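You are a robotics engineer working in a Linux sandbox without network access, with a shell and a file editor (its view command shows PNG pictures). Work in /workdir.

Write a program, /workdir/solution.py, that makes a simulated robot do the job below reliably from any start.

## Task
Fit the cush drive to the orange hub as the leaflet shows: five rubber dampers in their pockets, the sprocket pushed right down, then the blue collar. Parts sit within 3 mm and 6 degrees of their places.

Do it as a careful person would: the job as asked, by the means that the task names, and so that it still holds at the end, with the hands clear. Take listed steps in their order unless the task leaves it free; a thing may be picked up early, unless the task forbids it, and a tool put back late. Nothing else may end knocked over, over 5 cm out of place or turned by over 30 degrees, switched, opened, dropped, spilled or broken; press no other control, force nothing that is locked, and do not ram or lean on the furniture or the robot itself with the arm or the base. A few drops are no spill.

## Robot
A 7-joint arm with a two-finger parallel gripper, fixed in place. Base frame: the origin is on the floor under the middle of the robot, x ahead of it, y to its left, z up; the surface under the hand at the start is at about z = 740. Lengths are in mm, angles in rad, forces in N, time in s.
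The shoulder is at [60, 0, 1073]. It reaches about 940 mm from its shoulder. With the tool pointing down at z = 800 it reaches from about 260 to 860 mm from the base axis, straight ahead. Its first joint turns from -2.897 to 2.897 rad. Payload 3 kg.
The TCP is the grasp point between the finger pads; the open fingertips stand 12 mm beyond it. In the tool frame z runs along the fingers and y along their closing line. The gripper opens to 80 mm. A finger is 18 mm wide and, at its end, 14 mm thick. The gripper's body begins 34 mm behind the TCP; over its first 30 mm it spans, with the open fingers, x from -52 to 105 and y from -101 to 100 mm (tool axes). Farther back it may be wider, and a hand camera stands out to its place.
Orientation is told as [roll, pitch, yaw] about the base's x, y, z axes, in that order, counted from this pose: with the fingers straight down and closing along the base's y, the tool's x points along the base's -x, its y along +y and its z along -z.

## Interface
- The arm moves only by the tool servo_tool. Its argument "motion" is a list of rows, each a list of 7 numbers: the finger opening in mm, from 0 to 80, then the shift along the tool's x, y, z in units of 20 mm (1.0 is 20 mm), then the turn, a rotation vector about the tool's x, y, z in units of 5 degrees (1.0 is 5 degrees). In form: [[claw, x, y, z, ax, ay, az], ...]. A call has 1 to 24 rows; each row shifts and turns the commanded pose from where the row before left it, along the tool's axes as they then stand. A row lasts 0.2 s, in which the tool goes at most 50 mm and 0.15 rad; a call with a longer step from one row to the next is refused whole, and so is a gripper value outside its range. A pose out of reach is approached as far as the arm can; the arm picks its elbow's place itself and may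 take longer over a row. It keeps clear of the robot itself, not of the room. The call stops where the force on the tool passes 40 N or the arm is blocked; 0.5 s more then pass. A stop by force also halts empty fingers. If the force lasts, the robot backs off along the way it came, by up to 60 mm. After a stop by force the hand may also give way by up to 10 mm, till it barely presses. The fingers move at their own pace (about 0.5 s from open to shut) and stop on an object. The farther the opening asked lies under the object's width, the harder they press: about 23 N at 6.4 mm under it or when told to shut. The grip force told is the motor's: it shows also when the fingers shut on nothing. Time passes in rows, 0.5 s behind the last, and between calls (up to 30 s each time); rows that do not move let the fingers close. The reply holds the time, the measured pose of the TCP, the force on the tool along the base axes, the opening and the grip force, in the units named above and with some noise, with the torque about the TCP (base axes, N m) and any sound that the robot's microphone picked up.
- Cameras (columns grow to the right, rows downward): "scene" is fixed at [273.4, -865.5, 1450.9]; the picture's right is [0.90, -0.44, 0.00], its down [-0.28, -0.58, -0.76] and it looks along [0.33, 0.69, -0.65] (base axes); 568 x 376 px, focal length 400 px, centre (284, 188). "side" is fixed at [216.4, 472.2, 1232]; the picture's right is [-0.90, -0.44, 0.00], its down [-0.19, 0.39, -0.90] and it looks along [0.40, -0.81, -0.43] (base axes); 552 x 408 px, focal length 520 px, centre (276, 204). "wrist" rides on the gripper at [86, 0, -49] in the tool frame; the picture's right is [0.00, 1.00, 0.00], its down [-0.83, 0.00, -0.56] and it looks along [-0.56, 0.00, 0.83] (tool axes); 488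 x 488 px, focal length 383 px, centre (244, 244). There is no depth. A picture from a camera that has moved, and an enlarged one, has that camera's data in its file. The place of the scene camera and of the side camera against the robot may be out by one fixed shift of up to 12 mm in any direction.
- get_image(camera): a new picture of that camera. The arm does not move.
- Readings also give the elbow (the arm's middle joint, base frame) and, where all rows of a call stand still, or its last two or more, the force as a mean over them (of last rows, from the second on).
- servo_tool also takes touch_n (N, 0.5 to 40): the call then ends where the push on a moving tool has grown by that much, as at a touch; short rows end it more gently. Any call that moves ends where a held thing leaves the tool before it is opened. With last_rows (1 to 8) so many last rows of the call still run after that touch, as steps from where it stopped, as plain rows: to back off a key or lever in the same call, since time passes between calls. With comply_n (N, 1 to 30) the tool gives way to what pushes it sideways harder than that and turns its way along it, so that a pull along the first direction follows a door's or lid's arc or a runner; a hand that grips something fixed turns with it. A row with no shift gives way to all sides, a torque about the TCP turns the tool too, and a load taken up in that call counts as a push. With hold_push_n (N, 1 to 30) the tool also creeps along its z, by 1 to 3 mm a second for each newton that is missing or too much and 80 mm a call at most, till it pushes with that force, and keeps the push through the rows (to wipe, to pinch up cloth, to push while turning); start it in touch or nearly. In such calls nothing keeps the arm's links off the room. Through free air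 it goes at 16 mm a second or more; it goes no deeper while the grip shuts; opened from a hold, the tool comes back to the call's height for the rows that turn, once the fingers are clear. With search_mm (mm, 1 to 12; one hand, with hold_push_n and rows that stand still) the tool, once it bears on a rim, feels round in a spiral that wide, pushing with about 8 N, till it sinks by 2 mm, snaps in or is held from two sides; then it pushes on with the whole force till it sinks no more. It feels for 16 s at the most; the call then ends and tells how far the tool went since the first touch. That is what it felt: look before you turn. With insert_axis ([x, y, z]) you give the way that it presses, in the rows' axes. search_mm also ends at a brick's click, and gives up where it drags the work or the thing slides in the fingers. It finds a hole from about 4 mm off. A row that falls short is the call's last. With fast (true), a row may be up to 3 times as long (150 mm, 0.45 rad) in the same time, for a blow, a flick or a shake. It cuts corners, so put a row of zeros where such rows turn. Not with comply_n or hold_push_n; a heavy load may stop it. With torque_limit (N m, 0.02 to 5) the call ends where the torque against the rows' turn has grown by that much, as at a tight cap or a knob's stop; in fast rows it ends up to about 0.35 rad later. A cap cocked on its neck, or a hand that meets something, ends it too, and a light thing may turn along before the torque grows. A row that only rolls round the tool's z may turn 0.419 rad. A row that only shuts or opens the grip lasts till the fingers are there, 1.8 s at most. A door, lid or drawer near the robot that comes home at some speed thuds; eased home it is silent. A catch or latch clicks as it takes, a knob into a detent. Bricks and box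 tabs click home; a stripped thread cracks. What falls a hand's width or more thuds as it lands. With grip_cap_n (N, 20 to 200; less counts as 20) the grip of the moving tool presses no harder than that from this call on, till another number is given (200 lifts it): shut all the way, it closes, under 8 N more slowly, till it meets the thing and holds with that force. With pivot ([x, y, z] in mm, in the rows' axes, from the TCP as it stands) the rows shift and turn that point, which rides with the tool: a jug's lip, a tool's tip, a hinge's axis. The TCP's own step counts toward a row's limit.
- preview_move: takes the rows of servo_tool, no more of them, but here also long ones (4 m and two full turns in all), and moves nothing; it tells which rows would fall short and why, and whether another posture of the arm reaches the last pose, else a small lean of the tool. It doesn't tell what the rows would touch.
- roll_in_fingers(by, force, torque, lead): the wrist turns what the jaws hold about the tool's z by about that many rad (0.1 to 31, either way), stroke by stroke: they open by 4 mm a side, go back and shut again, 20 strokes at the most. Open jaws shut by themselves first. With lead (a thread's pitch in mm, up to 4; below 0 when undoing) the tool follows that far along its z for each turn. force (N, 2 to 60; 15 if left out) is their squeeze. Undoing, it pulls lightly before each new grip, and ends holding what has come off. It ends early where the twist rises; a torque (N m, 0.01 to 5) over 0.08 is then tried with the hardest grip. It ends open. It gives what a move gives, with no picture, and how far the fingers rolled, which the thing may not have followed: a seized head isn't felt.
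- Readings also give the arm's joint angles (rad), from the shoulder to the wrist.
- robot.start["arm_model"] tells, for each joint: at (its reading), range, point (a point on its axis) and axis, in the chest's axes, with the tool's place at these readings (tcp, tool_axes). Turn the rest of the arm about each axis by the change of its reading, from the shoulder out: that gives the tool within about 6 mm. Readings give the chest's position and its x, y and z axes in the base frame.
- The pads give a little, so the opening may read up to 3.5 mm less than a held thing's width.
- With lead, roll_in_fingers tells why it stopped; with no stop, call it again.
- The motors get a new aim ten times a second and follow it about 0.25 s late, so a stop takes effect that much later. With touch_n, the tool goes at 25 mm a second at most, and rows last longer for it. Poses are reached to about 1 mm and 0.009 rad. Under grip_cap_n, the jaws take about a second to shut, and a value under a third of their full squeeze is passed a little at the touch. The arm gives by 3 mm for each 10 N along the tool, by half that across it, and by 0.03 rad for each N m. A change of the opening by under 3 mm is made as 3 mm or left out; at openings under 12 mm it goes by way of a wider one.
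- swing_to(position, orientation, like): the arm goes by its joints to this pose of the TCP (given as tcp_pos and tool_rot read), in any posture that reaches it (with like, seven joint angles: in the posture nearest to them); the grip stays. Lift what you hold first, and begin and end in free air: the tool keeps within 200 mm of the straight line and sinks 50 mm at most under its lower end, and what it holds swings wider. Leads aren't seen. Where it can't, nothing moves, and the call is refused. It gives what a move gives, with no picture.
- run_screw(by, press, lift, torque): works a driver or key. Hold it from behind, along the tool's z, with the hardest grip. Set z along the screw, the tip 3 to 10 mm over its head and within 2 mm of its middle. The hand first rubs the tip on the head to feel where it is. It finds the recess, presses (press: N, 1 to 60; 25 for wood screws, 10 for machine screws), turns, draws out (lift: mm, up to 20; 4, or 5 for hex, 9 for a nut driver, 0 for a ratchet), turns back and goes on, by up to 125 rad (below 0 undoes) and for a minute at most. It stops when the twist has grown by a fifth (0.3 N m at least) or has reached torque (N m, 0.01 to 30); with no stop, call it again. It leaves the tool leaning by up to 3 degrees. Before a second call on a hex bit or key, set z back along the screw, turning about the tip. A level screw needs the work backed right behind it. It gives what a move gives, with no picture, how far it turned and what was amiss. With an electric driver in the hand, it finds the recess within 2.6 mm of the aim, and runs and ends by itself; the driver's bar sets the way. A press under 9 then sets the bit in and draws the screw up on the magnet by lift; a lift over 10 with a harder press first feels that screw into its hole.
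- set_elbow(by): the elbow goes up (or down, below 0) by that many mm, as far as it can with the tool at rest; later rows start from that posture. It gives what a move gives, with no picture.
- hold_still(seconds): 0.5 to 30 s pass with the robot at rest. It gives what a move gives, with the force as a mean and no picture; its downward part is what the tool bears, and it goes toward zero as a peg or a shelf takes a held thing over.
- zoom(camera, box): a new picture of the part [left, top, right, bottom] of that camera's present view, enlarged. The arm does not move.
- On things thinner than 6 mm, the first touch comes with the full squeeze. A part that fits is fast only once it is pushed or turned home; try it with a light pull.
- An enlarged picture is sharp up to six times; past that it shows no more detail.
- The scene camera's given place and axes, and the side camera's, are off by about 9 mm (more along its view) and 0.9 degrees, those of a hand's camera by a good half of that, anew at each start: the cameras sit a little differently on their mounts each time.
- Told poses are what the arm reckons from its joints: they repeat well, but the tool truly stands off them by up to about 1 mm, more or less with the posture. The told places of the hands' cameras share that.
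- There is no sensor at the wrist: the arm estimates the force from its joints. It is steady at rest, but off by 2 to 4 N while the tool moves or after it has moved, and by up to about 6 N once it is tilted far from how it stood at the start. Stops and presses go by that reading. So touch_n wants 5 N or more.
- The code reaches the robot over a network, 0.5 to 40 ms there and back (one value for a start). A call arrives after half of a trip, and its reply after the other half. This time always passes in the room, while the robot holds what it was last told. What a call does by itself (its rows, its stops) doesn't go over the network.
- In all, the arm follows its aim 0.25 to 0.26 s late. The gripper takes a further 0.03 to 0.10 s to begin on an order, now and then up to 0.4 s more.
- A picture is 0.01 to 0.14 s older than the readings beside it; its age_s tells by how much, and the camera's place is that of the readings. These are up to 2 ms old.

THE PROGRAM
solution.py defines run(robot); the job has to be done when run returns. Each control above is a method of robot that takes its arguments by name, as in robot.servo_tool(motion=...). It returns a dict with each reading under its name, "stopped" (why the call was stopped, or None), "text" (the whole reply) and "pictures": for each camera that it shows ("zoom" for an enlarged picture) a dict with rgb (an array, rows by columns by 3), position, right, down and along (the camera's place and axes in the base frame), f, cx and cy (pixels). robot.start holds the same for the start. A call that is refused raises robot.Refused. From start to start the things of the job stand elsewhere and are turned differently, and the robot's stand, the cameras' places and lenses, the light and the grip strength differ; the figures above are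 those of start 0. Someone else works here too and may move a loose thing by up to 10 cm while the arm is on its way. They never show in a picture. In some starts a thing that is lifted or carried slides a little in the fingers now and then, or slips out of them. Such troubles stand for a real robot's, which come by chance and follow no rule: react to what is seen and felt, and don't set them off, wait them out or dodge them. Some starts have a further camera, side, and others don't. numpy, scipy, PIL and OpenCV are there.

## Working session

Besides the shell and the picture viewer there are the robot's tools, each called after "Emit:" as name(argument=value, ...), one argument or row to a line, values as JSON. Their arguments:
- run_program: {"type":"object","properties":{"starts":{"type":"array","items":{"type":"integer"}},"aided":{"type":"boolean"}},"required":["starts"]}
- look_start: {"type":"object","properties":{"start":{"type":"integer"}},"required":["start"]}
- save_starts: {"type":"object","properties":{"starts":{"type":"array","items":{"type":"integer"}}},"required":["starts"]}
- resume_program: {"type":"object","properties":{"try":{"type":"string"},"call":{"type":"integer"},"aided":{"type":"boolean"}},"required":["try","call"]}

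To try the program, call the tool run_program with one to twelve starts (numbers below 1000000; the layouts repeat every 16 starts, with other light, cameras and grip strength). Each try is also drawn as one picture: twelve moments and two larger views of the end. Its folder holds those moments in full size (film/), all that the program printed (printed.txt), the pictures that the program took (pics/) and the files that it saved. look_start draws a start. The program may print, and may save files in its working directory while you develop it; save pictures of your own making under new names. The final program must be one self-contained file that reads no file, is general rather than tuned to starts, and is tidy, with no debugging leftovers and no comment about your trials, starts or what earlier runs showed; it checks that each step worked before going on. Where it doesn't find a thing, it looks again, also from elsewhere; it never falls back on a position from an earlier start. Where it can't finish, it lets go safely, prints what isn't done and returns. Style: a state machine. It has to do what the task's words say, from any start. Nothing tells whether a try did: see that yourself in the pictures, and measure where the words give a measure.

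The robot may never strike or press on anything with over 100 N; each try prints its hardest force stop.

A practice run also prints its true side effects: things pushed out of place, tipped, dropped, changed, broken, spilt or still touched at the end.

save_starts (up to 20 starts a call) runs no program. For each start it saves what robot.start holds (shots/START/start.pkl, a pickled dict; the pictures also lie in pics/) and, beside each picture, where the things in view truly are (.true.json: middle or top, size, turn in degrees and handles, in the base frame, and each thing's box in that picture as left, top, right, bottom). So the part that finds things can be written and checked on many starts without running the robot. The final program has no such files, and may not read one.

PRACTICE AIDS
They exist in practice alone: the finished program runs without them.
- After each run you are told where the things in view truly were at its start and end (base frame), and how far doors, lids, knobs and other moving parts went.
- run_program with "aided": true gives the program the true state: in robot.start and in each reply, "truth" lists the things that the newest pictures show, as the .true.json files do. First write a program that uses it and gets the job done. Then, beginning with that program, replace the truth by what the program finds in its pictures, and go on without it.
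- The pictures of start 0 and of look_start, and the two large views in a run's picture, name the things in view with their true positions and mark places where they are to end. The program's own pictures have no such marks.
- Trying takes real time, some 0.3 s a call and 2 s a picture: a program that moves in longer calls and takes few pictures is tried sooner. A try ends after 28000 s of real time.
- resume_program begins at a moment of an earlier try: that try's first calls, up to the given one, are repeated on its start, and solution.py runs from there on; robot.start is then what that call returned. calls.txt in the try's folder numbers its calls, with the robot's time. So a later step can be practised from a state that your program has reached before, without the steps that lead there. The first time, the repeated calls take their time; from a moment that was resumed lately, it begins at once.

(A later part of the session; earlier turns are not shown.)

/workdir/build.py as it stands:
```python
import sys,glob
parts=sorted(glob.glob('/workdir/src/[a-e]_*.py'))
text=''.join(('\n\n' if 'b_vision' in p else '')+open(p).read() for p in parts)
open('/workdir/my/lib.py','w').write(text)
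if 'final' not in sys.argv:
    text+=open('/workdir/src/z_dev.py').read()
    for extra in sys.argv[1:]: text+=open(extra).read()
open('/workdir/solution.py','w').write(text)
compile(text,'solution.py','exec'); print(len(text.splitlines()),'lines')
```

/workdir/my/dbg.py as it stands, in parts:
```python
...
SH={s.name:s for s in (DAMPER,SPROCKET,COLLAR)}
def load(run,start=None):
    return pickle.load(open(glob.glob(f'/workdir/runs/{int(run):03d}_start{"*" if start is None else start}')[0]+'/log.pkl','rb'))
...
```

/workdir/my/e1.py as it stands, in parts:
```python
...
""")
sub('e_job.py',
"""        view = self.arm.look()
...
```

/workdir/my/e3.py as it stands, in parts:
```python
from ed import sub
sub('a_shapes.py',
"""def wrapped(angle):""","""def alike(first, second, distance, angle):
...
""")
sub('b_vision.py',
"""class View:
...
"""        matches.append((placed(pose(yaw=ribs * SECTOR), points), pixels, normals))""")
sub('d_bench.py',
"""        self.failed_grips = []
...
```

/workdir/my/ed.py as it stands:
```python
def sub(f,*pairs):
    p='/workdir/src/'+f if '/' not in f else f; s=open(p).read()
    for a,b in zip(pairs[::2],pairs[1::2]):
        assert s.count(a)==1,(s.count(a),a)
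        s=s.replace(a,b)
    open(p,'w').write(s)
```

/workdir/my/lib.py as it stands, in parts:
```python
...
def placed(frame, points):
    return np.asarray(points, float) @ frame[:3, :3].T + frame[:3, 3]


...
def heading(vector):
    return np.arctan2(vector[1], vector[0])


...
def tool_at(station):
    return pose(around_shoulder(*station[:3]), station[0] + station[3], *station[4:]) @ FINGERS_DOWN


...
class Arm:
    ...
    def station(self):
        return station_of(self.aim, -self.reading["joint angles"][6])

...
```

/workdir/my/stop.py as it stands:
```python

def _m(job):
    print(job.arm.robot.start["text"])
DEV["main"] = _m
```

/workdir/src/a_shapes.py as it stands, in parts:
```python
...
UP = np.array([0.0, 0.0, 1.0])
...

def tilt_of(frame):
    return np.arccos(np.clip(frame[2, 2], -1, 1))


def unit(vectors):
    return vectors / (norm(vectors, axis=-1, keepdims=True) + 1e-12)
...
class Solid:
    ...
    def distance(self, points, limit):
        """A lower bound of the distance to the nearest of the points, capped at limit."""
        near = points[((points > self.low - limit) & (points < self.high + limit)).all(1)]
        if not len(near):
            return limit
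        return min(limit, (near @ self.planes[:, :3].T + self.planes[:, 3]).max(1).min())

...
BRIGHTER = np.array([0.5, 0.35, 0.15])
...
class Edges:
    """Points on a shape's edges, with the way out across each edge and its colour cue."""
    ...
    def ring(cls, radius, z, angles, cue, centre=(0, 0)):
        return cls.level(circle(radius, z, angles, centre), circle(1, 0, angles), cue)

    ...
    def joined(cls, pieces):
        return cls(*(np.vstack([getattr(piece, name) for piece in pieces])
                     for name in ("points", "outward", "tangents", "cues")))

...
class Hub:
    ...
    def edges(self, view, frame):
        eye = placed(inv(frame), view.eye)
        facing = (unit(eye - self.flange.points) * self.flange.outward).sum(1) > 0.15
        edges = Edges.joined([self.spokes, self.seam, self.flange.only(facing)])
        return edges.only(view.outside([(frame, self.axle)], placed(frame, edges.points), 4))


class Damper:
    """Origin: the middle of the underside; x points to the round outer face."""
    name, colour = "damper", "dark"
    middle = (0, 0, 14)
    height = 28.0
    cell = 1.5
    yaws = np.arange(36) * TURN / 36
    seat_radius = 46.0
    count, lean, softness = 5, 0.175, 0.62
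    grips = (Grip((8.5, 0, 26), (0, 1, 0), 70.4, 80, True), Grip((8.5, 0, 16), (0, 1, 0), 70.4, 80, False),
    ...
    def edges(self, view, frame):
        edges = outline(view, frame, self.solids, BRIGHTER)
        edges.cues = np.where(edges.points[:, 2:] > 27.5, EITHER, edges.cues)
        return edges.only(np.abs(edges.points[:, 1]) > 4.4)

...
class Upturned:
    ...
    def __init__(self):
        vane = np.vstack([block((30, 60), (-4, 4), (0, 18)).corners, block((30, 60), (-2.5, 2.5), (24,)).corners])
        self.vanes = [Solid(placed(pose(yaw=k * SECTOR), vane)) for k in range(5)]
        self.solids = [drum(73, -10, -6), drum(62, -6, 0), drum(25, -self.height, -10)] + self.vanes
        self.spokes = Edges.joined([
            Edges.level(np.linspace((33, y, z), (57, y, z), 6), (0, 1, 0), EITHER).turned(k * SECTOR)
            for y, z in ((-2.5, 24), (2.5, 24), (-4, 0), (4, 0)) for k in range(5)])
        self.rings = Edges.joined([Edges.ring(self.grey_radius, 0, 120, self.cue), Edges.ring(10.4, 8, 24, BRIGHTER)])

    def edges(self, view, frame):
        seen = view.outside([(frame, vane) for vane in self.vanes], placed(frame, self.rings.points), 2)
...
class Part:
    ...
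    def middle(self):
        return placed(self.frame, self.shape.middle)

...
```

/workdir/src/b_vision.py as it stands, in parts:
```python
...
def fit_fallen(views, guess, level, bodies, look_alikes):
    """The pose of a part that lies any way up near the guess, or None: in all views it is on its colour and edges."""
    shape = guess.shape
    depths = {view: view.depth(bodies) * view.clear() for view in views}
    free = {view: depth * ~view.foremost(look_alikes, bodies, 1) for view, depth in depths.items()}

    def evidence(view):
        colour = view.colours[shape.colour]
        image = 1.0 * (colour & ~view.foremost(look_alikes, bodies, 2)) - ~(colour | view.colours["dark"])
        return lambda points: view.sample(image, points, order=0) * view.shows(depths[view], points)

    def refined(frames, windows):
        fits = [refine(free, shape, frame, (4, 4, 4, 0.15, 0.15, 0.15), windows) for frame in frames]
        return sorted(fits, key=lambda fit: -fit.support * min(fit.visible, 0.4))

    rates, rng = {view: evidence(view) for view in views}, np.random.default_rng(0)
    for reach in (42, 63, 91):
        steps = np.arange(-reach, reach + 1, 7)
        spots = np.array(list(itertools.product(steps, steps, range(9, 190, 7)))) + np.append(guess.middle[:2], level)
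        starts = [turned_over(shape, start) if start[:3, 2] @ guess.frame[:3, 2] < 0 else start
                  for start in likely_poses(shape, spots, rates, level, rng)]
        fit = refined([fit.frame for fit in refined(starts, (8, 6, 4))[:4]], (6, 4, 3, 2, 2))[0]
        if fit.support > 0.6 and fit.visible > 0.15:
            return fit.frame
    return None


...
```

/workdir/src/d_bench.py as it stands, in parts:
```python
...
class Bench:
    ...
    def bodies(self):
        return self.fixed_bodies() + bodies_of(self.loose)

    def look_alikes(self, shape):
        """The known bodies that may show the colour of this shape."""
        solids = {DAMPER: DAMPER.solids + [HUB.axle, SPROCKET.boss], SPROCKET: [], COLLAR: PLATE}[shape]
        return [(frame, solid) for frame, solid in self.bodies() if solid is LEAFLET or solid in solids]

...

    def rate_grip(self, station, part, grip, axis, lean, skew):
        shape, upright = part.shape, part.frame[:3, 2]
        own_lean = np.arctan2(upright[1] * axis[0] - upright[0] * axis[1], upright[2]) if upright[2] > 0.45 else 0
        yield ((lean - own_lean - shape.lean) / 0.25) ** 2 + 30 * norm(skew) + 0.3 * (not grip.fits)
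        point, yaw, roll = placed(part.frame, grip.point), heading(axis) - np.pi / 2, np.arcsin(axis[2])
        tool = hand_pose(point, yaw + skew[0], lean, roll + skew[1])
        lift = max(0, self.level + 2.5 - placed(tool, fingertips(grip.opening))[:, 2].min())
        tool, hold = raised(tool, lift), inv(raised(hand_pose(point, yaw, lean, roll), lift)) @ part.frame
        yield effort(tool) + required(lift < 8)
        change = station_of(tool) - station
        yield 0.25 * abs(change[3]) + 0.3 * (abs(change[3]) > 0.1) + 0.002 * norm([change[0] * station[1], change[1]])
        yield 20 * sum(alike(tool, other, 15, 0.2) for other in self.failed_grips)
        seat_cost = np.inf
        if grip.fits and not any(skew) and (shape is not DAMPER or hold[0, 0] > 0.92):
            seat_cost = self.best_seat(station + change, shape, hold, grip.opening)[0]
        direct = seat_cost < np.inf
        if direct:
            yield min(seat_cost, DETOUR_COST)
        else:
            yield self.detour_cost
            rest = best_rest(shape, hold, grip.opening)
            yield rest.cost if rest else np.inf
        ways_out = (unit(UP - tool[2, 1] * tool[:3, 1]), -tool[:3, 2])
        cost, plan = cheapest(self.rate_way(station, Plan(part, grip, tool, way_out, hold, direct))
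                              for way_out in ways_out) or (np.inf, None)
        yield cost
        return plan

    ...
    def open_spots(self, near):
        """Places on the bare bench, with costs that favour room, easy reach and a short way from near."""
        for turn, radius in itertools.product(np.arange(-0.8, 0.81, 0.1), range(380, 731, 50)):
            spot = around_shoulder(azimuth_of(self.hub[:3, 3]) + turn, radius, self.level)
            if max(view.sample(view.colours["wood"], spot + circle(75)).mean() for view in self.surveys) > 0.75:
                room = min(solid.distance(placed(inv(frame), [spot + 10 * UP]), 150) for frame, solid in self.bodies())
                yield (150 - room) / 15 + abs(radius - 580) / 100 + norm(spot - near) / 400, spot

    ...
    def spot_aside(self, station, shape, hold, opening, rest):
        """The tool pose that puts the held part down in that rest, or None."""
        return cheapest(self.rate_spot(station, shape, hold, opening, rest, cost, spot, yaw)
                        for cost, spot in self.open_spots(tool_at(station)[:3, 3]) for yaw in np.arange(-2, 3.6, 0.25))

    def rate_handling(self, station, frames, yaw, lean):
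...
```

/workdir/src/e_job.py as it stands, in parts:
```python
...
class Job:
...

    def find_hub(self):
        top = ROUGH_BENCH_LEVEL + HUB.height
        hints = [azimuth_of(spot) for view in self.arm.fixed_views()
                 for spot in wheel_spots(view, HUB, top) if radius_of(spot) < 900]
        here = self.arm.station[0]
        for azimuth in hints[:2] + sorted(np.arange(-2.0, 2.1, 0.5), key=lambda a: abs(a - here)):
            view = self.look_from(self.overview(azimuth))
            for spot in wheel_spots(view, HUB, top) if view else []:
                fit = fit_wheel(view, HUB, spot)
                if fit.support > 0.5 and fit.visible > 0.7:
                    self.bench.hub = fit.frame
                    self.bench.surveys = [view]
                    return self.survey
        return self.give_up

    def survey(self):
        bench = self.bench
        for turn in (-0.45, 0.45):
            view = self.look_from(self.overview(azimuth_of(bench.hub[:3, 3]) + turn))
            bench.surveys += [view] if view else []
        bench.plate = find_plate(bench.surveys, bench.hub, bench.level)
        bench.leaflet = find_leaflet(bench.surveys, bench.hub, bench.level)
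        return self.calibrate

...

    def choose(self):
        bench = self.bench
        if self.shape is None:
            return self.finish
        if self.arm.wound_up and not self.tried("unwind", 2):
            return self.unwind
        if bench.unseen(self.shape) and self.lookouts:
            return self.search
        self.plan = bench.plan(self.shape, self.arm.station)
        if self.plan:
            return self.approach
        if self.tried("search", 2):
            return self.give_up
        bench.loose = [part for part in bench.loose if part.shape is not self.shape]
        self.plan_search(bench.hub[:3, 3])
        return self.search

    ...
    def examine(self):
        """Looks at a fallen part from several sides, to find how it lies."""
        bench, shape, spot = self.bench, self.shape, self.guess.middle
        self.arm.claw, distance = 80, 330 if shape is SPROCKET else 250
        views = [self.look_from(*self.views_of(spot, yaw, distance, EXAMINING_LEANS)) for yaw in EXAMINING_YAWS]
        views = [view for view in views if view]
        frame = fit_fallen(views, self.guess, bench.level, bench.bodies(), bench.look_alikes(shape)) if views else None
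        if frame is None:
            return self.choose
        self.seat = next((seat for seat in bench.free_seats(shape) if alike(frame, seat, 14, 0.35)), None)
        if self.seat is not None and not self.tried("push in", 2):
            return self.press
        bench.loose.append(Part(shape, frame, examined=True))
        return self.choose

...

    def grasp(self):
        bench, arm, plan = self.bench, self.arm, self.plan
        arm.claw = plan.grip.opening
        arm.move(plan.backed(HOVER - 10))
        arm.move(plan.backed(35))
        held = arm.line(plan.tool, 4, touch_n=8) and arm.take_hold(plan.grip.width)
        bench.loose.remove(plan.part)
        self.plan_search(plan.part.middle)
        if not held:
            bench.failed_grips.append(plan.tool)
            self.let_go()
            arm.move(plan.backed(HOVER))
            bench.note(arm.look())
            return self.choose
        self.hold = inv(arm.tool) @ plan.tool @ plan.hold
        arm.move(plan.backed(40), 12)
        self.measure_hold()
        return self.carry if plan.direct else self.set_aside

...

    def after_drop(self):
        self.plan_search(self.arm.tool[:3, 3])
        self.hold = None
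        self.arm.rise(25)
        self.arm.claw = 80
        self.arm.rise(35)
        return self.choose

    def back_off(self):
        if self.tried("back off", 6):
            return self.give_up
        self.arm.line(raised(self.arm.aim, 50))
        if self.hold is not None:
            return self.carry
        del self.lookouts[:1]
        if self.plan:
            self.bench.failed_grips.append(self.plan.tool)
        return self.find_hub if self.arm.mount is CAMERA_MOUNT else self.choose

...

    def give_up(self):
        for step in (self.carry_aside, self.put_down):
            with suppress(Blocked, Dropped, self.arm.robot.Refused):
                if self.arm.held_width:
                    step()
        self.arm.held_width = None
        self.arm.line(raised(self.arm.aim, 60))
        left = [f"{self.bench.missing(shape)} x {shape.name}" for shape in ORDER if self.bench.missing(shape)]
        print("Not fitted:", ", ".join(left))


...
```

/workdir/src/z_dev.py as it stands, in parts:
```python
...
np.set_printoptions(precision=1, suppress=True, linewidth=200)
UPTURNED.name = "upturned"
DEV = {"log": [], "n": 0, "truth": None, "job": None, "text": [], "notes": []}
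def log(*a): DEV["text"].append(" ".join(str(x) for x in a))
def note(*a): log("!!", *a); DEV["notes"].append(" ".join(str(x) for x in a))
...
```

View /workdir/my/a.png

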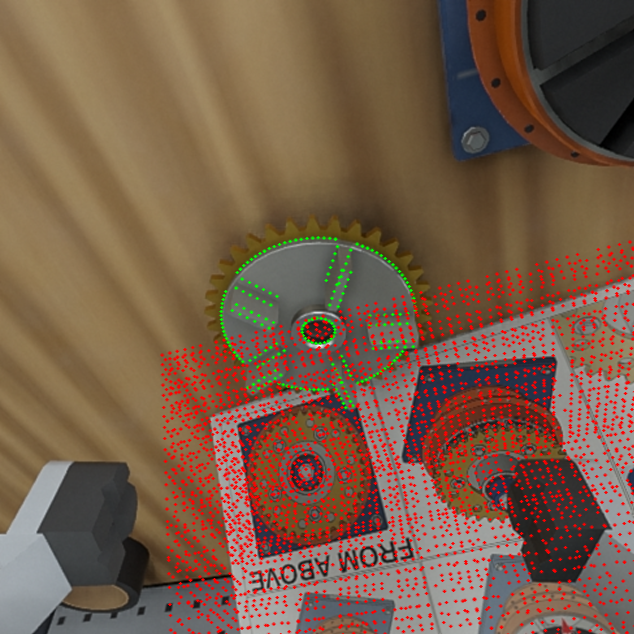

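```bash
cd /workdir && cat > my/t2.py <<'EOF'
from t1 import *
for d in sorted(glob.glob('/workdir/runs/02[345]_*')+glob.glob('/workdir/runs/030_*')):
    L=pickle.load(open(d+'/log.pkl','rb'))
    th=[t for e in L for t in (e['truth'] or []) if 'leaflet' in t['name']]
    e=L[-1]
    if not th or e['leaflet'] is None: print(d[14:],'no',len(th)); continue
    t=th[0]; p=placed(inv(e['leaflet']),t['centre']); hubp=placed(inv(e['leaflet']),e['hub'][:3,3])
    print(d[14:],p.round(),'yaw est %.1f true %s'%(np.degrees(heading(e['leaflet'][:3,0])),t['yaw']),'hub',hubp[:2].round(), t.get('size'))
EOF
cd my && OMP_NUM_THREADS=1 timeout 570 python3 t2.py
```

```text
023_start100 [ 95.   7. 132.] yaw est -3.8 true -94.0 hub [-214.  -38.] [420.0, 193.0, 265.0]
023_start101 [ 95.  -2. 134.] yaw est 52.8 true -37.0 hub [-250.   31.] [420.0, 193.0, 265.0]
023_start102 [ 94.  -1. 133.] yaw est -3.3 true -93.0 hub [-246.  -46.] [420.0, 193.0, 265.0]
023_start103 [ 94.  -4. 133.] yaw est -7.9 true -98.0 hub [-207. -166.] [420.0, 193.0, 265.0]
023_start104 [ 93.   2. 134.] yaw est 55.1 true -36.0 hub [-205.  -36.] [420.0, 193.0, 265.0]
023_start105 [ 94.  -6. 134.] yaw est 51.2 true -38.0 hub [-221.  115.] [420.0, 193.0, 265.0]
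023_start106 [ 94.  -3. 133.] yaw est 95.7 true 6.0 hub [-206.  -12.] [420.0, 193.0, 265.0]
023_start107 [ 93.  -4. 133.] yaw est 28.3 true -61.0 hub [-236.    0.] [420.0, 193.0, 265.0]
023_start96 [ 92.  -4. 134.] yaw est -1.2 true -92.0 hub [-257.   55.] [420.0, 193.0, 265.0]
023_start97 [ 95.   3. 133.] yaw est -0.2 true -91.0 hub [-236.   55.] [420.0, 193.0, 265.0]
023_start98 [ 92.   7. 133.] yaw est 31.0 true -59.0 hub [-239.  -71.] [420.0, 193.0, 265.0]
023_start99 [ 95.   8. 133.] yaw est 16.7 true -74.0 hub [-244.   48.] [420.0, 193.0, 265.0]
024_start108 [ 91.  -3. 133.] yaw est 15.2 true -75.0 hub [-263.   38.] [420.0, 193.0, 265.0]
024_start109 [ 95.   2. 134.] yaw est 57.5 true -33.0 hub [-265.   -8.] [420.0, 193.0, 265.0]
024_start110 [ 94.  -2. 132.] yaw est 47.0 true -43.0 hub [-175.   88.] [420.0, 193.0, 265.0]
024_start111 [ 95.   3. 133.] yaw est 64.9 true -25.0 hub [-229.  158.] [420.0, 193.0, 265.0]
024_start112 [ 96.   8. 132.] yaw est -1.2 true -92.0 hub [-253.   67.] [420.0, 193.0, 265.0]
024_start113 [ 96.  -0. 133.] yaw est -1.7 true -91.0 hub [-237.   45.] [420.0, 193.0, 265.0]
024_start114 [ 93.   1. 132.] yaw est 31.0 true -59.0 hub [-237.  -77.] [420.0, 193.0, 265.0]
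024_start115 [ 94.   7. 133.] yaw est 16.8 true -74.0 hub [-244.   49.] [420.0, 193.0, 265.0]
024_start116 [ 96.   3. 133.] yaw est -3.9 true -94.0 hub [-214.  -42.] [420.0, 193.0, 265.0]
024_start117 [ 93.   8. 133.] yaw est 52.8 true -37.0 hub [-251.   40.] [420.0, 193.0, 265.0]
024_start118 [ 94.   2. 133.] yaw est -3.3 true -93.0 hub [-246.  -42.] [420.0, 193.0, 265.0]
024_start119 [ 95.  -4. 133.] yaw est -7.9 true -98.0 hub [-207. -166.] [420.0, 193.0, 265.0]
025_start22 [ 94.  -1. 133.] yaw est -3.3 true -93.0 hub [-246.  -46.] [420.0, 193.0, 265.0]
025_start23 [ 95.  -4. 134.] yaw est -7.9 true -98.0 hub [-207. -166.] [420.0, 193.0, 265.0]
025_start24 [ 93.   1. 132.] yaw est 55.1 true -36.0 hub [-205.  -35.] [420.0, 193.0, 265.0]
025_start25 [ 94.   8. 133.] yaw est 52.8 true -38.0 hub [-218.  135.] [420.0, 193.0, 265.0]
025_start26 [ 93.  -8. 133.] yaw est 95.7 true 6.0 hub [-207.  -15.] [420.0, 193.0, 265.0]
025_start27 [ 94.  -3. 134.] yaw est 28.3 true -61.0 hub [-236.   -0.] [420.0, 193.0, 265.0]
025_start28 [ 95.   3. 132.] yaw est 15.2 true -75.0 hub [-261.   46.] [420.0, 193.0, 265.0]
025_start29 [ 95.   3. 132.] yaw est 57.4 true -33.0 hub [-265.   -8.] [420.0, 193.0, 265.0]
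030_start30 [ 91.   7. 134.] yaw est 47.0 true -43.0 hub [-178.   97.] [420.0, 193.0, 265.0]
030_start31 [ 95.   2. 134.] yaw est 64.9 true -25.0 hub [-229.  158.] [420.0, 193.0, 265.0]
030_start32 [ 96.   3. 135.] yaw est -1.1 true -92.0 hub [-253.   63.] [420.0, 193.0, 265.0]
030_start33 [ 96.   2. 133.] yaw est -0.1 true -91.0 hub [-236.   56.] [420.0, 193.0, 265.0]
030_start34 [ 94.  10. 134.] yaw est 31.0 true -59.0 hub [-237.  -68.] [420.0, 193.0, 265.0]
030_start35 [ 94.   7. 134.] yaw est 16.8 true -74.0 hub [-244.   49.] [420.0, 193.0, 265.0]
030_start36 [ 95.   7. 133.] yaw est -3.8 true -94.0 hub [-214.  -38.] [420.0, 193.0, 265.0]
030_start37 [ 95.  -0. 133.] yaw est 52.7 true -37.0 hub [-250.   31.] [420.0, 193.0, 265.0]
```

```bash
cd /workdir && python3 build.py final && python3 - <<'EOF'
import ast,re,collections
src=open('solution.py').read(); tree=ast.parse(src)
names=set()
for n in ast.walk(tree):
    if isinstance(n,(ast.FunctionDef,ast.ClassDef)): names.add(n.name)
    elif isinstance(n,ast.Name) and isinstance(n.ctx,ast.Store): names.add(n.id)
    elif isinstance(n,ast.Attribute) and isinstance(n.ctx,ast.Store): names.add(n.attr)
    elif isinstance(n,ast.alias): names.add(n.asname or n.name)
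loads=collections.Counter()
for n in ast.walk(tree):
    if isinstance(n,ast.Name) and isinstance(n.ctx,ast.Load): loads[n.id]+=1
    elif isinstance(n,ast.Attribute) and isinstance(n.ctx,ast.Load): loads[n.attr]+=1
print('unused',[n for n in names if not loads[n]])
for f in ast.walk(tree):
    if isinstance(f,ast.FunctionDef):
        used={n.id for n in ast.walk(f) if isinstance(n,ast.Name) and isinstance(n.ctx,ast.Load)}
        st={n.id for n in ast.walk(f) if isinstance(n,ast.Name) and isinstance(n.ctx,ast.Store)}|{a.arg for a in f.args.args}
        u=st-used-{'_','self'}
        if u: print(f.name,u)
for i,l in enumerate(src.splitlines(),1):
    if len(l)>116: print(i,len(l),l.strip()[:70])
print([f.name for f in ast.walk(tree) if isinstance(f,ast.FunctionDef) and not ast.get_docstring(f) and f.end_lineno-f.lineno>9])
EOF
cat > my/t2.py <<'EOF'
from t1 import *
for d in sorted(glob.glob('/workdir/runs/02[345]_*')+glob.glob('/workdir/runs/030_*')):
    L=pickle.load(open(d+'/log.pkl','rb'))
    th=np.array([t['centre'] for e in L for t in (e['truth'] or []) if 'leaflet' in t['name']])
    if np.ptp(th,axis=0).max()>1: print(d[14:],np.ptp(th,axis=0))
print({t['name'] for e in L for t in (e['truth'] or [])})
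EOF
cd my && python3 t2.py
```

```text
1876 lines
unused ['__init__', 'tilt_of', '_']
345 118 self.rings = Edges.joined([Edges.ring(self.grey_radius, 0, 120, self.c
845 118 """The pose of a part that lies any way up near the guess, or None: in
862 118 spots = np.array(list(itertools.product(steps, steps, range(9, 190, 7)
1342 118 yield 0.25 * abs(change[3]) + 0.3 * (abs(change[3]) > 0.1) + 0.002 * n
1385 119 room = min(solid.distance(placed(inv(frame), [spot + 10 * UP]), 150) f
1406 119 for cost, spot in self.open_spots(tool_at(station)[:3, 3]) for yaw in 
1691 119 frame = fit_fallen(views, self.guess, bench.level, bench.bodies(), ben
['__init__', 'rate_grip', 'run', 'find_hub', 'choose', 'grasp']
030_start30 [26. 31.  0.]
{'rubber damper', 'leaflet', 'sprocket flange', 'axle collar'}
```

```bash
cd /workdir && cat > my/p.py <<'EOF'
from ed import sub
sub('a_shapes.py',
'''def tilt_of(frame):
    return np.arccos(np.clip(frame[2, 2], -1, 1))


''','',
'''        self.rings = Edges.joined([Edges.ring(self.grey_radius, 0, 120, self.cue), Edges.ring(10.4, 8, 24, BRIGHTER)])
''','''        self.rings = Edges.joined([Edges.ring(self.grey_radius, 0, 120, self.cue),
                                   Edges.ring(10.4, 8, 24, BRIGHTER)])
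''',
'''class Damper:
''','''# Each of the three kinds of part tells:
#   solids: its body; coloured and uncoloured: where it shows its colour; dots, normals: points of that surface
#   cell, yaws: the grid and the headings on which it is searched for in a picture
#   count: how many are fitted; lean: the hand's lean when fitting it; softness: its share of the grip's give
#   rests: the faces that it can lie on, each with the regrips that it then needs before it can be fitted


class Damper:
''')
sub('b_vision.py',
'''    """The pose of a part that lies any way up near the guess, or None: in all views it is on its colour and edges."""
''','''    """The pose of a part that lies any way up near the guess, by its colour and edges in all views; or None."""
''',
'''        spots = np.array(list(itertools.product(steps, steps, range(9, 190, 7)))) + np.append(guess.middle[:2], level)
''','''        spots = np.append(guess.middle[:2], level) + list(itertools.product(steps, steps, range(9, 190, 7)))
''')
sub('d_bench.py',
'''    def rate_grip(self, station, part, grip, axis, lean, skew):
''','''    def rate_grip(self, station, part, grip, axis, lean, skew):
        """A grip is good if it is near, easy to hold, and lets the part go straight to a seat."""
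''',
'''        yield 0.25 * abs(change[3]) + 0.3 * (abs(change[3]) > 0.1) + 0.002 * norm([change[0] * station[1], change[1]])
''','''        turn, way = abs(change[3]), norm([change[0] * station[1], change[1]])
        yield 0.25 * turn + 0.3 * (turn > 0.1) + 0.002 * way
''',
'''                room = min(solid.distance(placed(inv(frame), [spot + 10 * UP]), 150) for frame, solid in self.bodies())
''','''                room = min(solid.distance(placed(inv(frame), [spot + 10 * UP]), 150)
                           for frame, solid in self.bodies())
''',
'''                        for cost, spot in self.open_spots(tool_at(station)[:3, 3]) for yaw in np.arange(-2, 3.6, 0.25))
''','''                        for cost, spot in self.open_spots(tool_at(station)[:3, 3])
                        for yaw in np.arange(-2, 3.6, 0.25))
''')
sub('e_job.py',
'''        frame = fit_fallen(views, self.guess, bench.level, bench.bodies(), bench.look_alikes(shape)) if views else None
        if frame is None:
''','''        if not views:
            return self.choose
        frame = fit_fallen(views, self.guess, bench.level, bench.bodies(), bench.look_alikes(shape))
        if frame is None:
''',
'''    def find_hub(self):
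''','''    def find_hub(self):
        """Looks down where the fixed cameras suggest the hub, and failing that all round the robot."""
''',
'''    def survey(self):
''','''    def survey(self):
        """Views to either side of the hub show the loose parts and what must not be touched."""
''',
'''    def choose(self):
''','''    def choose(self):
        """Picks the next part and its grip, after a search if any of its kind is not accounted for."""
''',
'''    def grasp(self):
''','''    def grasp(self):
        """Takes the part and lifts it; the opening and a picture tell whether and how it is held."""
''',
'''    def after_drop(self):
''','''    def after_drop(self):
        """Gets clear of a part that has slipped out, and has it searched for."""
''',
'''    def back_off(self):
''','''    def back_off(self):
        """Rises after a move that could not be made, and goes on by another way."""
''',
'''    def give_up(self):
''','''    def give_up(self):
        """Puts down whatever is held, lifts the hand clear and tells what is left to do."""
''')
sub('z_dev.py','UPTURNED.name = "upturned"\n','UPTURNED.name = "upturned"\ndef tilt_of(frame): return np.arccos(np.clip(frame[2, 2], -1, 1))\n')
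sub('/workdir/my/dbg.py','def load(','def tilt_of(frame): return np.arccos(np.clip(frame[2, 2], -1, 1))\ndef load(')
EOF
(cd my && python3 p.py) && python3 build.py
```

```text
1993 lines
```

Emit:
run_program(
  starts=[120,121,122,123,124,125,126,127,131,133],
  aided=true,
)

```text
start 120: the program ran to its end; ended at 382 s after 275 calls; force stops 0; side effects: none; picture: runs/031_start120/film.png
truly, at the start (base frame, mm): rubber damper middle [560.0, 341.0, 754.0], turned -131.0 degrees; rubber damper middle [572.0, 445.0, 754.0], turned -167.0 degrees; rubber damper middle [384.0, 449.0, 754.0], turned -140.0 degrees; rubber damper middle [492.0, 674.0, 754.0], turned 47.0 degrees; rubber damper middle [592.0, 603.0, 754.0], turned -147.0 degrees; sprocket flange middle [622.0, 191.0, 768.0], turned 152.0 degrees; axle collar middle [784.0, 82.0, 749.0], turned 22.0 degrees
truly, at the end (base frame, mm): rubber damper middle [672.0, 428.0, 818.0], turned 81.0 degrees; rubber damper middle [710.0, 389.0, 818.0], turned 9.0 degrees; rubber damper middle [632.0, 349.0, 818.0], turned -134.0 degrees; rubber damper middle [686.0, 342.0, 818.0], turned -63.0 degrees; rubber damper middle [623.0, 403.0, 818.0], turned 152.0 degrees; sprocket flange middle [665.0, 382.0, 837.0], turned 171.0 degrees; axle collar middle [664.0, 382.0, 874.0], turned 37.0 degrees; leaflet middle [805.0, 648.0, 873.0], turned -35.0 degrees
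The cush drive is fitted.

{'set_aside': 3} real 168

start 121: the program ran to its end; ended at 382 s after 282 calls; force stops 0; side effects: none; picture: runs/031_start121/film.png
truly, at the start (base frame, mm): rubber damper middle [439.0, 295.0, 754.0], turned -101.0 degrees; rubber damper middle [649.0, 438.0, 754.0], turned -114.0 degrees; rubber damper middle [341.0, 393.0, 754.0], turned 80.0 degrees; rubber damper middle [457.0, 561.0, 754.0], turned 42.0 degrees; rubber damper middle [512.0, 458.0, 754.0], turned -168.0 degrees; sprocket flange middle [743.0, 159.0, 768.0], turned 99.0 degrees; axle collar middle [556.0, 175.0, 749.0], turned -4.0 degrees
truly, at the end (base frame, mm): rubber damper middle [601.0, 356.0, 818.0], turned 81.0 degrees; rubber damper middle [553.0, 332.0, 818.0], turned 153.0 degrees; rubber damper middle [615.0, 270.0, 818.0], turned -64.0 degrees; rubber damper middle [639.0, 319.0, 818.0], turned 9.0 degrees; rubber damper middle [561.0, 279.0, 818.0], turned -135.0 degrees; sprocket flange middle [594.0, 312.0, 837.0], turned 99.0 degrees; axle collar middle [594.0, 311.0, 874.0], turned 11.0 degrees; leaflet middle [886.0, 482.0, 873.0], turned -38.0 degrees
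The cush drive is fitted.
held#94 d sup1.00 d3mm 6deg; after_drop@grasp#133 damper z803 hub157
{'search': 1, 'set_aside': 3} real 170

start 122: the program ran to its end; ended at 16 s after 28 calls; force stops 0; side effects: none; picture: runs/031_start122/film.png
truly, at the start (base frame, mm): rubber damper middle [127.0, 464.0, 754.0], turned 44.0 degrees; rubber damper middle [211.0, 706.0, 754.0], turned 158.0 degrees; rubber damper middle [109.0, 372.0, 754.0], turned 45.0 degrees; rubber damper middle [-11.0, 520.0, 754.0], turned 88.0 degrees; rubber damper middle [33.0, 680.0, 754.0], turned -91.0 degrees; sprocket flange middle [324.0, 394.0, 768.0], turned 17.0 degrees; axle collar middle [633.0, 652.0, 749.0], turned -98.0 degrees
truly, at the end (base frame, mm): rubber damper middle [127.0, 464.0, 754.0], turned 44.0 degrees; rubber damper middle [211.0, 706.0, 754.0], turned 158.0 degrees; rubber damper middle [109.0, 372.0, 754.0], turned 45.0 degrees; rubber damper middle [-11.0, 520.0, 754.0], turned 88.0 degrees; rubber damper middle [33.0, 680.0, 754.0], turned -91.0 degrees; sprocket flange middle [324.0, 394.0, 768.0], turned 17.0 degrees; axle collar middle [633.0, 652.0, 749.0], turned -98.0 degrees
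Not fitted: 5 x damper, 1 x sprocket, 1 x collar
back_off@find_hub#3 damper z1168 hub-1; back_off@find_hub#7 damper z1193 hub-1; back_off@find_hub#11 damper z1193 hub-1; back_off@find_hub#15 damper z1193 hub-1; back_off@find_hub#19 damper z1193 hub-1; back_off@find_hub#23 damper z1193 hub-1; back_off@find_hub#27 damper z1193 hub-1; give_up@back_off#27 damper z1193 hub-1
{} real 14

start 123: the program ran to its end; ended at 505 s after 363 calls; force stops 0; side effects: none; picture: runs/031_start123/film.png
truly, at the start (base frame, mm): rubber damper middle [547.0, 254.0, 754.0], turned -53.0 degrees; rubber damper middle [574.0, 461.0, 754.0], turned -153.0 degrees; rubber damper middle [447.0, 464.0, 754.0], turned -13.0 degrees; rubber damper middle [442.0, 623.0, 754.0], turned 32.0 degrees; rubber damper middle [654.0, 491.0, 754.0], turned -135.0 degrees; sprocket flange middle [785.0, 255.0, 768.0], turned -166.0 degrees; axle collar middle [927.0, 32.0, 749.0], turned 115.0 degrees
truly, at the end (base frame, mm): rubber damper middle [650.0, 305.0, 818.0], turned -63.0 degrees; rubber damper middle [588.0, 368.0, 818.0], turned 154.0 degrees; rubber damper middle [637.0, 392.0, 818.0], turned 81.0 degrees; rubber damper middle [675.0, 354.0, 818.0], turned 9.0 degrees; rubber damper middle [596.0, 314.0, 818.0], turned -135.0 degrees; sprocket flange middle [630.0, 347.0, 837.0], turned -45.0 degrees; axle collar middle [629.0, 347.0, 874.0], turned 102.0 degrees; leaflet middle [921.0, 500.0, 873.0], turned -61.0 degrees
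The cush drive is fitted.
after_drop@carry#39 damper z914 hub66; fallen#59 d 5v [402.  334.8 758.5] y-137.9 t90.3 | true [403.0, 334.0, 759.0] y105.0 t90; after_drop@set_aside#185 damper z821 hub142; after_drop@set_aside#201 damper z820 hub268; held#219 d sup0.99 d2mm 8deg; held#268 d sup0.90 d1mm 5deg; held#299 s sup0.17 d12mm 9deg; carry->aside#299 sprocket; held#303 s sup0.55 d8mm 0deg
{'search': 3, 'examine': 1, 'set_aside': 6} real 206

start 124: the program ran to its end; ended at 469 s after 339 calls; force stops 0; side effects: none; picture: runs/031_start124/film.png
truly, at the start (base frame, mm): rubber damper middle [516.0, 133.0, 754.0], turned -74.0 degrees; rubber damper middle [763.0, 124.0, 754.0], turned -98.0 degrees; rubber damper middle [524.0, 275.0, 754.0], turned 100.0 degrees; rubber damper middle [603.0, 236.0, 754.0], turned -6.0 degrees; rubber damper middle [764.0, 341.0, 754.0], turned -28.0 degrees; sprocket flange middle [652.0, -71.0, 768.0], turned -77.0 degrees; axle collar middle [749.0, -265.0, 749.0], turned 25.0 degrees
truly, at the end (base frame, mm): rubber damper middle [594.0, 100.0, 818.0], turned -180.0 degrees; rubber damper middle [626.0, 56.0, 818.0], turned -108.0 degrees; rubber damper middle [626.0, 143.0, 818.0], turned 108.0 degrees; rubber damper middle [677.0, 127.0, 818.0], turned 36.0 degrees; rubber damper middle [678.0, 73.0, 818.0], turned -35.0 degrees; sprocket flange middle [640.0, 100.0, 837.0], turned -18.0 degrees; axle collar middle [640.0, 100.0, 874.0], turned 68.0 degrees; leaflet middle [994.0, 152.0, 873.0], turned -75.0 degrees
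The cush drive is fitted.
after_drop@carry#70 damper z867 hub141; held#86 d sup0.68 d0mm 1deg; held#90 d sup1.00 d1mm 4deg; held#106 d sup1.00 d2mm 4deg; held#151 d sup0.91 d2mm 5deg; after_drop@grasp#269 sprocket z835 hub171; back_off@after_drop#270 sprocket z851 hub171
{'search': 5, 'set_aside': 4} real 194

start 125: the program ran to its end; ended at 347 s after 264 calls; force stops 0; side effects: none; picture: runs/031_start125/film.png
truly, at the start (base frame, mm): rubber damper middle [425.0, 351.0, 754.0], turned -137.0 degrees; rubber damper middle [541.0, 337.0, 754.0], turned 160.0 degrees; rubber damper middle [345.0, 418.0, 754.0], turned 1.0 degrees; rubber damper middle [478.0, 555.0, 754.0], turned -6.0 degrees; rubber damper middle [624.0, 528.0, 754.0], turned -134.0 degrees; sprocket flange middle [778.0, 201.0, 768.0], turned 130.0 degrees; axle collar middle [670.0, 61.0, 749.0], turned -130.0 degrees
truly, at the end (base frame, mm): rubber damper middle [597.0, 243.0, 818.0], turned -136.0 degrees; rubber damper middle [636.0, 321.0, 818.0], turned 81.0 degrees; rubber damper middle [675.0, 283.0, 818.0], turned 9.0 degrees; rubber damper middle [650.0, 235.0, 818.0], turned -62.0 degrees; rubber damper middle [588.0, 297.0, 818.0], turned 153.0 degrees; sprocket flange middle [629.0, 276.0, 837.0], turned 171.0 degrees; axle collar middle [629.0, 276.0, 874.0], turned -115.0 degrees; leaflet middle [814.0, 585.0, 873.0], turned -33.0 degrees
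The cush drive is fitted.
noinsert#70 damper; missed#98 damper; fallen#177 d 5v [541.2 337.4 754.4] y160.0 t0.2 | true [541.0, 337.0, 754.0] y160.0 t0; held#189 d sup0.85 d2mm 4deg
{'search': 1, 'examine': 1} real 149

start 126: the program ran to its end; ended at 497 s after 347 calls; force stops 0; side effects: none; picture: runs/031_start126/film.png
truly, at the start (base frame, mm): rubber damper middle [441.0, 357.0, 754.0], turned -126.0 degrees; rubber damper middle [503.0, 527.0, 754.0], turned 17.0 degrees; rubber damper middle [362.0, 531.0, 754.0], turned -130.0 degrees; rubber damper middle [422.0, 645.0, 754.0], turned 49.0 degrees; rubber damper middle [537.0, 708.0, 754.0], turned -52.0 degrees; sprocket flange middle [756.0, 362.0, 768.0], turned 23.0 degrees; axle collar middle [705.0, 140.0, 749.0], turned -155.0 degrees
truly, at the end (base frame, mm): rubber damper middle [553.0, 473.0, 818.0], turned 153.0 degrees; rubber damper middle [601.0, 498.0, 818.0], turned 81.0 degrees; rubber damper middle [561.0, 420.0, 818.0], turned -135.0 degrees; rubber damper middle [615.0, 412.0, 818.0], turned -63.0 degrees; rubber damper middle [640.0, 460.0, 818.0], turned 10.0 degrees; sprocket flange middle [594.0, 453.0, 837.0], turned 27.0 degrees; axle collar middle [594.0, 453.0, 874.0], turned -140.0 degrees; leaflet middle [844.0, 588.0, 873.0], turned -43.0 degrees
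The cush drive is fitted.
after_drop@carry#139 damper z930 hub219; held#154 d sup1.00 d28mm 180deg; carry->aside#154 damper; fallen#177 d 5v [321.1 517.2 759.3] y128.1 t89.8 | true [321.0, 517.0, 759.0] y140.0 t90; fallen#246 d 5v [503.5 527.5 754.4] y17.0 t0.2 | true [503.0, 527.0, 754.0] y17.0 t0; after_drop@set_aside#257 damper z793 hub281; held#332 c sup0.70 d3mm 0deg
{'search': 2, 'examine': 2, 'set_aside': 4} real 212

start 127: the program ran to its end; ended at 312 s after 238 calls; force stops 0; side effects: none; picture: runs/031_start127/film.png
truly, at the start (base frame, mm): rubber damper middle [457.0, 246.0, 754.0], turned 148.0 degrees; rubber damper middle [397.0, 333.0, 754.0], turned -121.0 degrees; rubber damper middle [335.0, 407.0, 754.0], turned 11.0 degrees; rubber damper middle [405.0, 481.0, 754.0], turned -123.0 degrees; rubber damper middle [543.0, 498.0, 754.0], turned -77.0 degrees; sprocket flange middle [578.0, 119.0, 768.0], turned -9.0 degrees; axle collar middle [716.0, -9.0, 749.0], turned 50.0 degrees
truly, at the end (base frame, mm): rubber damper middle [615.0, 270.0, 818.0], turned -64.0 degrees; rubber damper middle [561.0, 279.0, 818.0], turned -135.0 degrees; rubber damper middle [639.0, 318.0, 818.0], turned 9.0 degrees; rubber damper middle [553.0, 332.0, 818.0], turned 153.0 degrees; rubber damper middle [601.0, 356.0, 818.0], turned 81.0 degrees; sprocket flange middle [594.0, 311.0, 837.0], turned -45.0 degrees; axle collar middle [594.0, 312.0, 874.0], turned 95.0 degrees; leaflet middle [872.0, 539.0, 873.0], turned -25.0 degrees
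The cush drive is fitted.

{'search': 4} real 139

start 131: the program ran to its end; ended at 324 s after 239 calls; force stops 0; side effects: none; picture: runs/031_start131/film.png
truly, at the start (base frame, mm): rubber damper middle [497.0, -75.0, 754.0], turned 108.0 degrees; rubber damper middle [717.0, -144.0, 754.0], turned -165.0 degrees; rubber damper middle [519.0, 44.0, 754.0], turned 125.0 degrees; rubber damper middle [618.0, 95.0, 754.0], turned 14.0 degrees; rubber damper middle [710.0, 4.0, 754.0], turned 167.0 degrees; sprocket flange middle [440.0, -265.0, 768.0], turned -119.0 degrees; axle collar middle [662.0, -336.0, 749.0], turned -118.0 degrees
truly, at the end (base frame, mm): rubber damper middle [544.0, -200.0, 818.0], turned 180.0 degrees; rubber damper middle [627.0, -173.0, 818.0], turned 35.0 degrees; rubber damper middle [576.0, -244.0, 818.0], turned -108.0 degrees; rubber damper middle [627.0, -227.0, 818.0], turned -36.0 degrees; rubber damper middle [576.0, -157.0, 818.0], turned 108.0 degrees; sprocket flange middle [590.0, -201.0, 837.0], turned -90.0 degrees; axle collar middle [590.0, -200.0, 874.0], turned -106.0 degrees; leaflet middle [926.0, -142.0, 873.0], turned -74.0 degrees
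The cush drive is fitted.
missed#148 damper
{'search': 2} real 132

start 133: the program ran to its end; ended at 333 s after 252 calls; force stops 0; side effects: none; picture: runs/031_start133/film.png
truly, at the start (base frame, mm): rubber damper middle [399.0, 239.0, 754.0], turned -148.0 degrees; rubber damper middle [408.0, 461.0, 754.0], turned -123.0 degrees; rubber damper middle [324.0, 434.0, 754.0], turned 48.0 degrees; rubber damper middle [279.0, 571.0, 754.0], turned -97.0 degrees; rubber damper middle [573.0, 532.0, 754.0], turned 68.0 degrees; sprocket flange middle [684.0, 307.0, 768.0], turned 59.0 degrees; axle collar middle [583.0, 137.0, 749.0], turned 123.0 degrees
truly, at the end (base frame, mm): rubber damper middle [530.0, 428.0, 818.0], turned 81.0 degrees; rubber damper middle [491.0, 349.0, 818.0], turned -135.0 degrees; rubber damper middle [568.0, 389.0, 818.0], turned 9.0 degrees; rubber damper middle [482.0, 403.0, 818.0], turned 153.0 degrees; rubber damper middle [544.0, 341.0, 818.0], turned -63.0 degrees; sprocket flange middle [523.0, 382.0, 837.0], turned 27.0 degrees; axle collar middle [523.0, 382.0, 874.0], turned 138.0 degrees; leaflet middle [757.0, 637.0, 873.0], turned -37.0 degrees
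The cush drive is fitted.

{'set_aside': 2} real 139
```

```bash
cd /workdir && head -20 runs/031_start122/log.txt | cut -c1-250; head -8 runs/031_start122/calls.txt; awk '/^\[/{split($2,a,"#"); on=(a[2]+0>=285 && a[2]+0<=335)} on' runs/031_start123/log.txt | grep -v "^      [dsc]\|^   hub [[]" | cut -c1-220; echo; awk '/^\[/{split($2,a,"#"); on=(a[2]+0>=262 && a[2]+0<=290)} on' runs/031_start124/log.txt | grep -v "^      [dsc]\|^   hub [[]" | cut -c1-220; python3 build.py my/stop.py
```

```text
[find_hub] #0 t0 j3=0.80 j5=0.53 j6=1.52 j7=1.55 o80.0
[back_off] #3 t3 j3=0.84 j5=1.09 j6=2.15 j7=0.62 o80.0
!! back_off@find_hub#3 damper z1168 hub-1
[find_hub] #4 t4 j3=0.72 j5=1.08 j6=2.29 j7=0.58 o80.0
[back_off] #7 t6 j3=0.72 j5=1.15 j6=2.35 j7=0.11 o80.0
!! back_off@find_hub#7 damper z1193 hub-1
[find_hub] #8 t7 j3=0.72 j5=1.15 j6=2.35 j7=0.12 o80.0
[back_off] #11 t8 j3=0.72 j5=1.15 j6=2.35 j7=0.12 o80.0
!! back_off@find_hub#11 damper z1193 hub-1
[find_hub] #12 t9 j3=0.72 j5=1.15 j6=2.35 j7=0.12 o80.0
[back_off] #15 t10 j3=0.72 j5=1.15 j6=2.35 j7=0.12 o80.0
!! back_off@find_hub#15 damper z1193 hub-1
[find_hub] #16 t11 j3=0.72 j5=1.15 j6=2.35 j7=0.12 o80.0
[back_off] #19 t12 j3=0.72 j5=1.15 j6=2.35 j7=0.12 o80.0
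!! back_off@find_hub#19 damper z1193 hub-1
[find_hub] #20 t13 j3=0.72 j5=1.15 j6=2.35 j7=0.12 o80.0
[back_off] #23 t14 j3=0.72 j5=1.15 j6=2.35 j7=0.12 o80.0
!! back_off@find_hub#23 damper z1193 hub-1
[find_hub] #24 t14 j3=0.72 j5=1.15 j6=2.35 j7=0.12 o80.0
[back_off] #27 t15 j3=0.72 j5=1.15 j6=2.35 j7=0.12 o80.0
1 0.1 s get_image
2 0.1 s get_image
3 3.2 s servo_tool
4 4.4 s servo_tool
5 4.4 s get_image
6 4.4 s get_image
7 6.4 s servo_tool
8 7.1 s servo_tool
[approach] #285 t389 j3=0.96 j5=-0.84 j6=1.41 j7=-3.53 o79.5
   plan sprocket [784.  256.3 767.5] y67.9 t0.1 | true [785.0, 255.0, 768.0] y-166.0 t0 sup0.97 grip 3 direct r768 yaw3.36 lean-5 roll-0 eff0.0 cpu0.4
[grasp] #289 t395 j3=0.24 j5=-0.22 j6=0.91 j7=-3.25 o61.6
      #292 t399 9rows {'touch_n': 8} -> [784.1, 255.9, 794.4] F[0.7, -0.3, 0.3] o61.6 g0  
   held sup0.97 vis0.78 [784.4 256.7 807.6] y67.5 t0.4 | true [785.0, 255.0, 808.0] y-167.0 t0 d [-0.2  0.   0.1 -0.  -0.   0.2]
[carry] #296 t403 j3=0.25 j5=-0.24 j6=0.87 j7=-3.25 o49.8
   held sup0.17 vis0.91 [630.4 347.4 920.7] y45.3 t9.0 | true [629.0, 346.0, 926.0] y169.0 t0 d [ 5.3  1.2 10.9 -1.   9.1  0.4]
!! held#299 s sup0.17 d12mm 9deg
!! carry->aside#299 sprocket
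[set_aside] #299 t407 j3=0.26 j5=-0.19 j6=0.84 j7=-2.63 o49.6
   held sup0.55 vis0.87 [397.5 471.7 789.8] y-175.5 t0.1 | true [399.0, 471.0, 791.0] y-56.0 t0 d [-0.8  0.   7.7  0.1 -0.1 -0.5]
!! held#303 s sup0.55 d8mm 0deg
      #304 t420 9rows {'touch_n': 6} -> [397.9, 471.5, 802.1] F[-0.6, -1.6, -1.8] o49.3 g38 touch 
   plan sprocket [397.6 471.4 767.6] y-176.0 t0.0 sup0.00 grip 3 direct r580 yaw-1.51 lean5 roll0 eff0.0 cpu0.4
[approach] #306 t423 j3=-0.06 j5=0.21 j6=0.63 j7=1.32 o62.4
   plan sprocket [398.  471.2 767. ] y34.2 t0.0 | true [399.0, 471.0, 768.0] y-56.0 t0 sup0.98 grip 1 direct r580 yaw-1.61 lean-5 roll-0 eff0.0 cpu0.9
[grasp] #309 t425 j3=-0.18 j5=-0.03 j6=0.62 j7=1.56 o62.4
      #312 t430 9rows {'touch_n': 8} -> [398.6, 470.9, 794.4] F[-0.3, -1.1, 1.3] o62.4 g0  
   held sup0.97 vis0.81 [397.2 471.6 806.9] y34.1 t0.1 | true [399.0, 471.0, 808.0] y-56.0 t0 d [ 0.3 -0.1 -0.3 -0.  -0.   0.1]
[carry] #316 t434 j3=-0.07 j5=0.22 j6=0.58 j7=1.42 o49.8
   held sup0.96 vis0.81 [628.1 347.6 932.1] y45.0 t0.3 | true [629.0, 346.0, 933.0] y-45.0 t0 d [-0.  0.  0. -0. -0.  0.]
[insert] #319 t439 j3=-0.20 j5=0.19 j6=1.05 j7=0.89 o49.8
      #322 t446 24rows {'touch_n': 15} -> [629.7, 347.5, 877.1] F[-3.6, 0.5, -3.1] o49.8 g39  
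      #323 t447 5rows {'touch_n': 15} -> [629.6, 347.5, 863.2] F[-4.9, -0.1, -1.5] o49.8 g39  
[press] #325 t450 j3=-0.17 j5=0.22 j6=0.90 j7=0.86 o61.6
      #328 t454 8rows {'touch_n': 7} -> [628.6, 348.8, 877.0] F[-0.3, -1.3, 1.5] o26.6 g0 touch 
      #329 t456 12rows {'hold_push_n': 20} -> [628.8, 349.3, 876.9] F[-5.9, -4.1, 20.6] o27.2 g1  
   ends [ 0.1 -0.1 -0.2  0.4  0.5  0.6]
[inspect] #332 t460 j3=-0.22 j5=0.11 j6=0.98 j7=0.95 o80.1
   share 0.92
   plan collar [926.9  34.2 747.6] y0.0 t0.1 sup0.79 grip 5 direct r866 yaw2.84 lean-35 roll-0 eff3.4 cpu0.6
[approach] #334 t461 j3=-0.22 j5=0.11 j6=0.98 j7=0.95 o80.1
   plan collar [927.   33.8 747.6] y-0.0 t0.1 | true [927.0, 32.0, 749.0] y115.0 t0 sup0.95 grip 5 direct r866 yaw2.84 lean-35 roll-0 eff3.4 cpu0.5

[grasp] #264 t369 j3=-0.17 j5=0.21 j6=0.75 j7=0.75 o61.6
      #267 t374 9rows {'touch_n': 8} -> [650.9, -70.4, 795.1] F[0.2, -1.5, 0.4] o61.6 g0  
      #269 t377 4rows {} -> [651.2, -70.8, 835.4] F[1.4, 1.4, -1.0] o0.0 g26 stopped in row 4: the held thing left the tool; the commanded pose is now the measured one 
[after_drop] #269 t377 j3=-0.16 j5=0.23 j6=0.70 j7=0.74 o0.0
!! after_drop@grasp#269 sprocket z835 hub171
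      #270 t378 2rows {} -> [651.2, -71.1, 850.9] F[-0.6, 0.0, -1.5] o0.0 g26 stopped in row 2: the held thing left the tool; the commanded pose is now the measured one 
[back_off] #270 t378 j3=-0.17 j5=0.22 j6=0.73 j7=0.75 o0.0
!! back_off@after_drop#270 sprocket z851 hub171
[search] #271 t379 j3=-0.19 j5=0.18 j6=0.83 j7=0.78 o0.0
   plan sprocket [656.  -60.4 767.9] y25.1 t0.1 sup0.92 grip 1 direct r599 yaw-0.72 lean-5 roll0 eff0.0 cpu1.5
[approach] #274 t382 j3=-0.06 j5=-0.02 j6=1.19 j7=0.02 o80.0
   plan sprocket [655.4 -60.6 768.1] y25.0 t0.1 | true [655.0, -61.0, 768.0] y-65.0 t0 sup0.94 grip 1 direct r599 yaw-0.72 lean-5 roll-0 eff0.0 cpu0.5
[grasp] #277 t387 j3=-0.16 j5=0.18 j6=0.77 j7=0.58 o62.0
      #280 t392 9rows {'touch_n': 8} -> [655.7, -61.0, 795.7] F[2.2, 0.7, 0.3] o62.0 g0  
   held sup0.88 vis0.71 [655.6 -60.4 807.8] y25.1 t0.3 | true [656.0, -61.0, 808.0] y-65.0 t0 d [ 0.7 -0.6  0.2  0.  -0.1 -0.1]
[carry] #284 t395 j3=-0.15 j5=0.20 j6=0.72 j7=0.57 o49.9
   held sup0.93 vis0.71 [639.7  99.7 933.2] y72.2 t0.1 | true [640.0, 99.0, 933.0] y-18.0 t0 d [ 0.1  0.  -0.   0.   0.  -0. ]
[insert] #287 t399 j3=-0.00 j5=0.02 j6=0.98 j7=0.15 o49.9
      #290 t406 24rows {'touch_n': 15} -> [640.4, 99.9, 878.0] F[-3.5, 0.6, -3.1] o49.9 g32  
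      #291 t408 5rows {'touch_n': 15} -> [640.5, 100.1, 864.0] F[-4.9, -0.5, -1.1] o49.9 g33  
1997 lines
```

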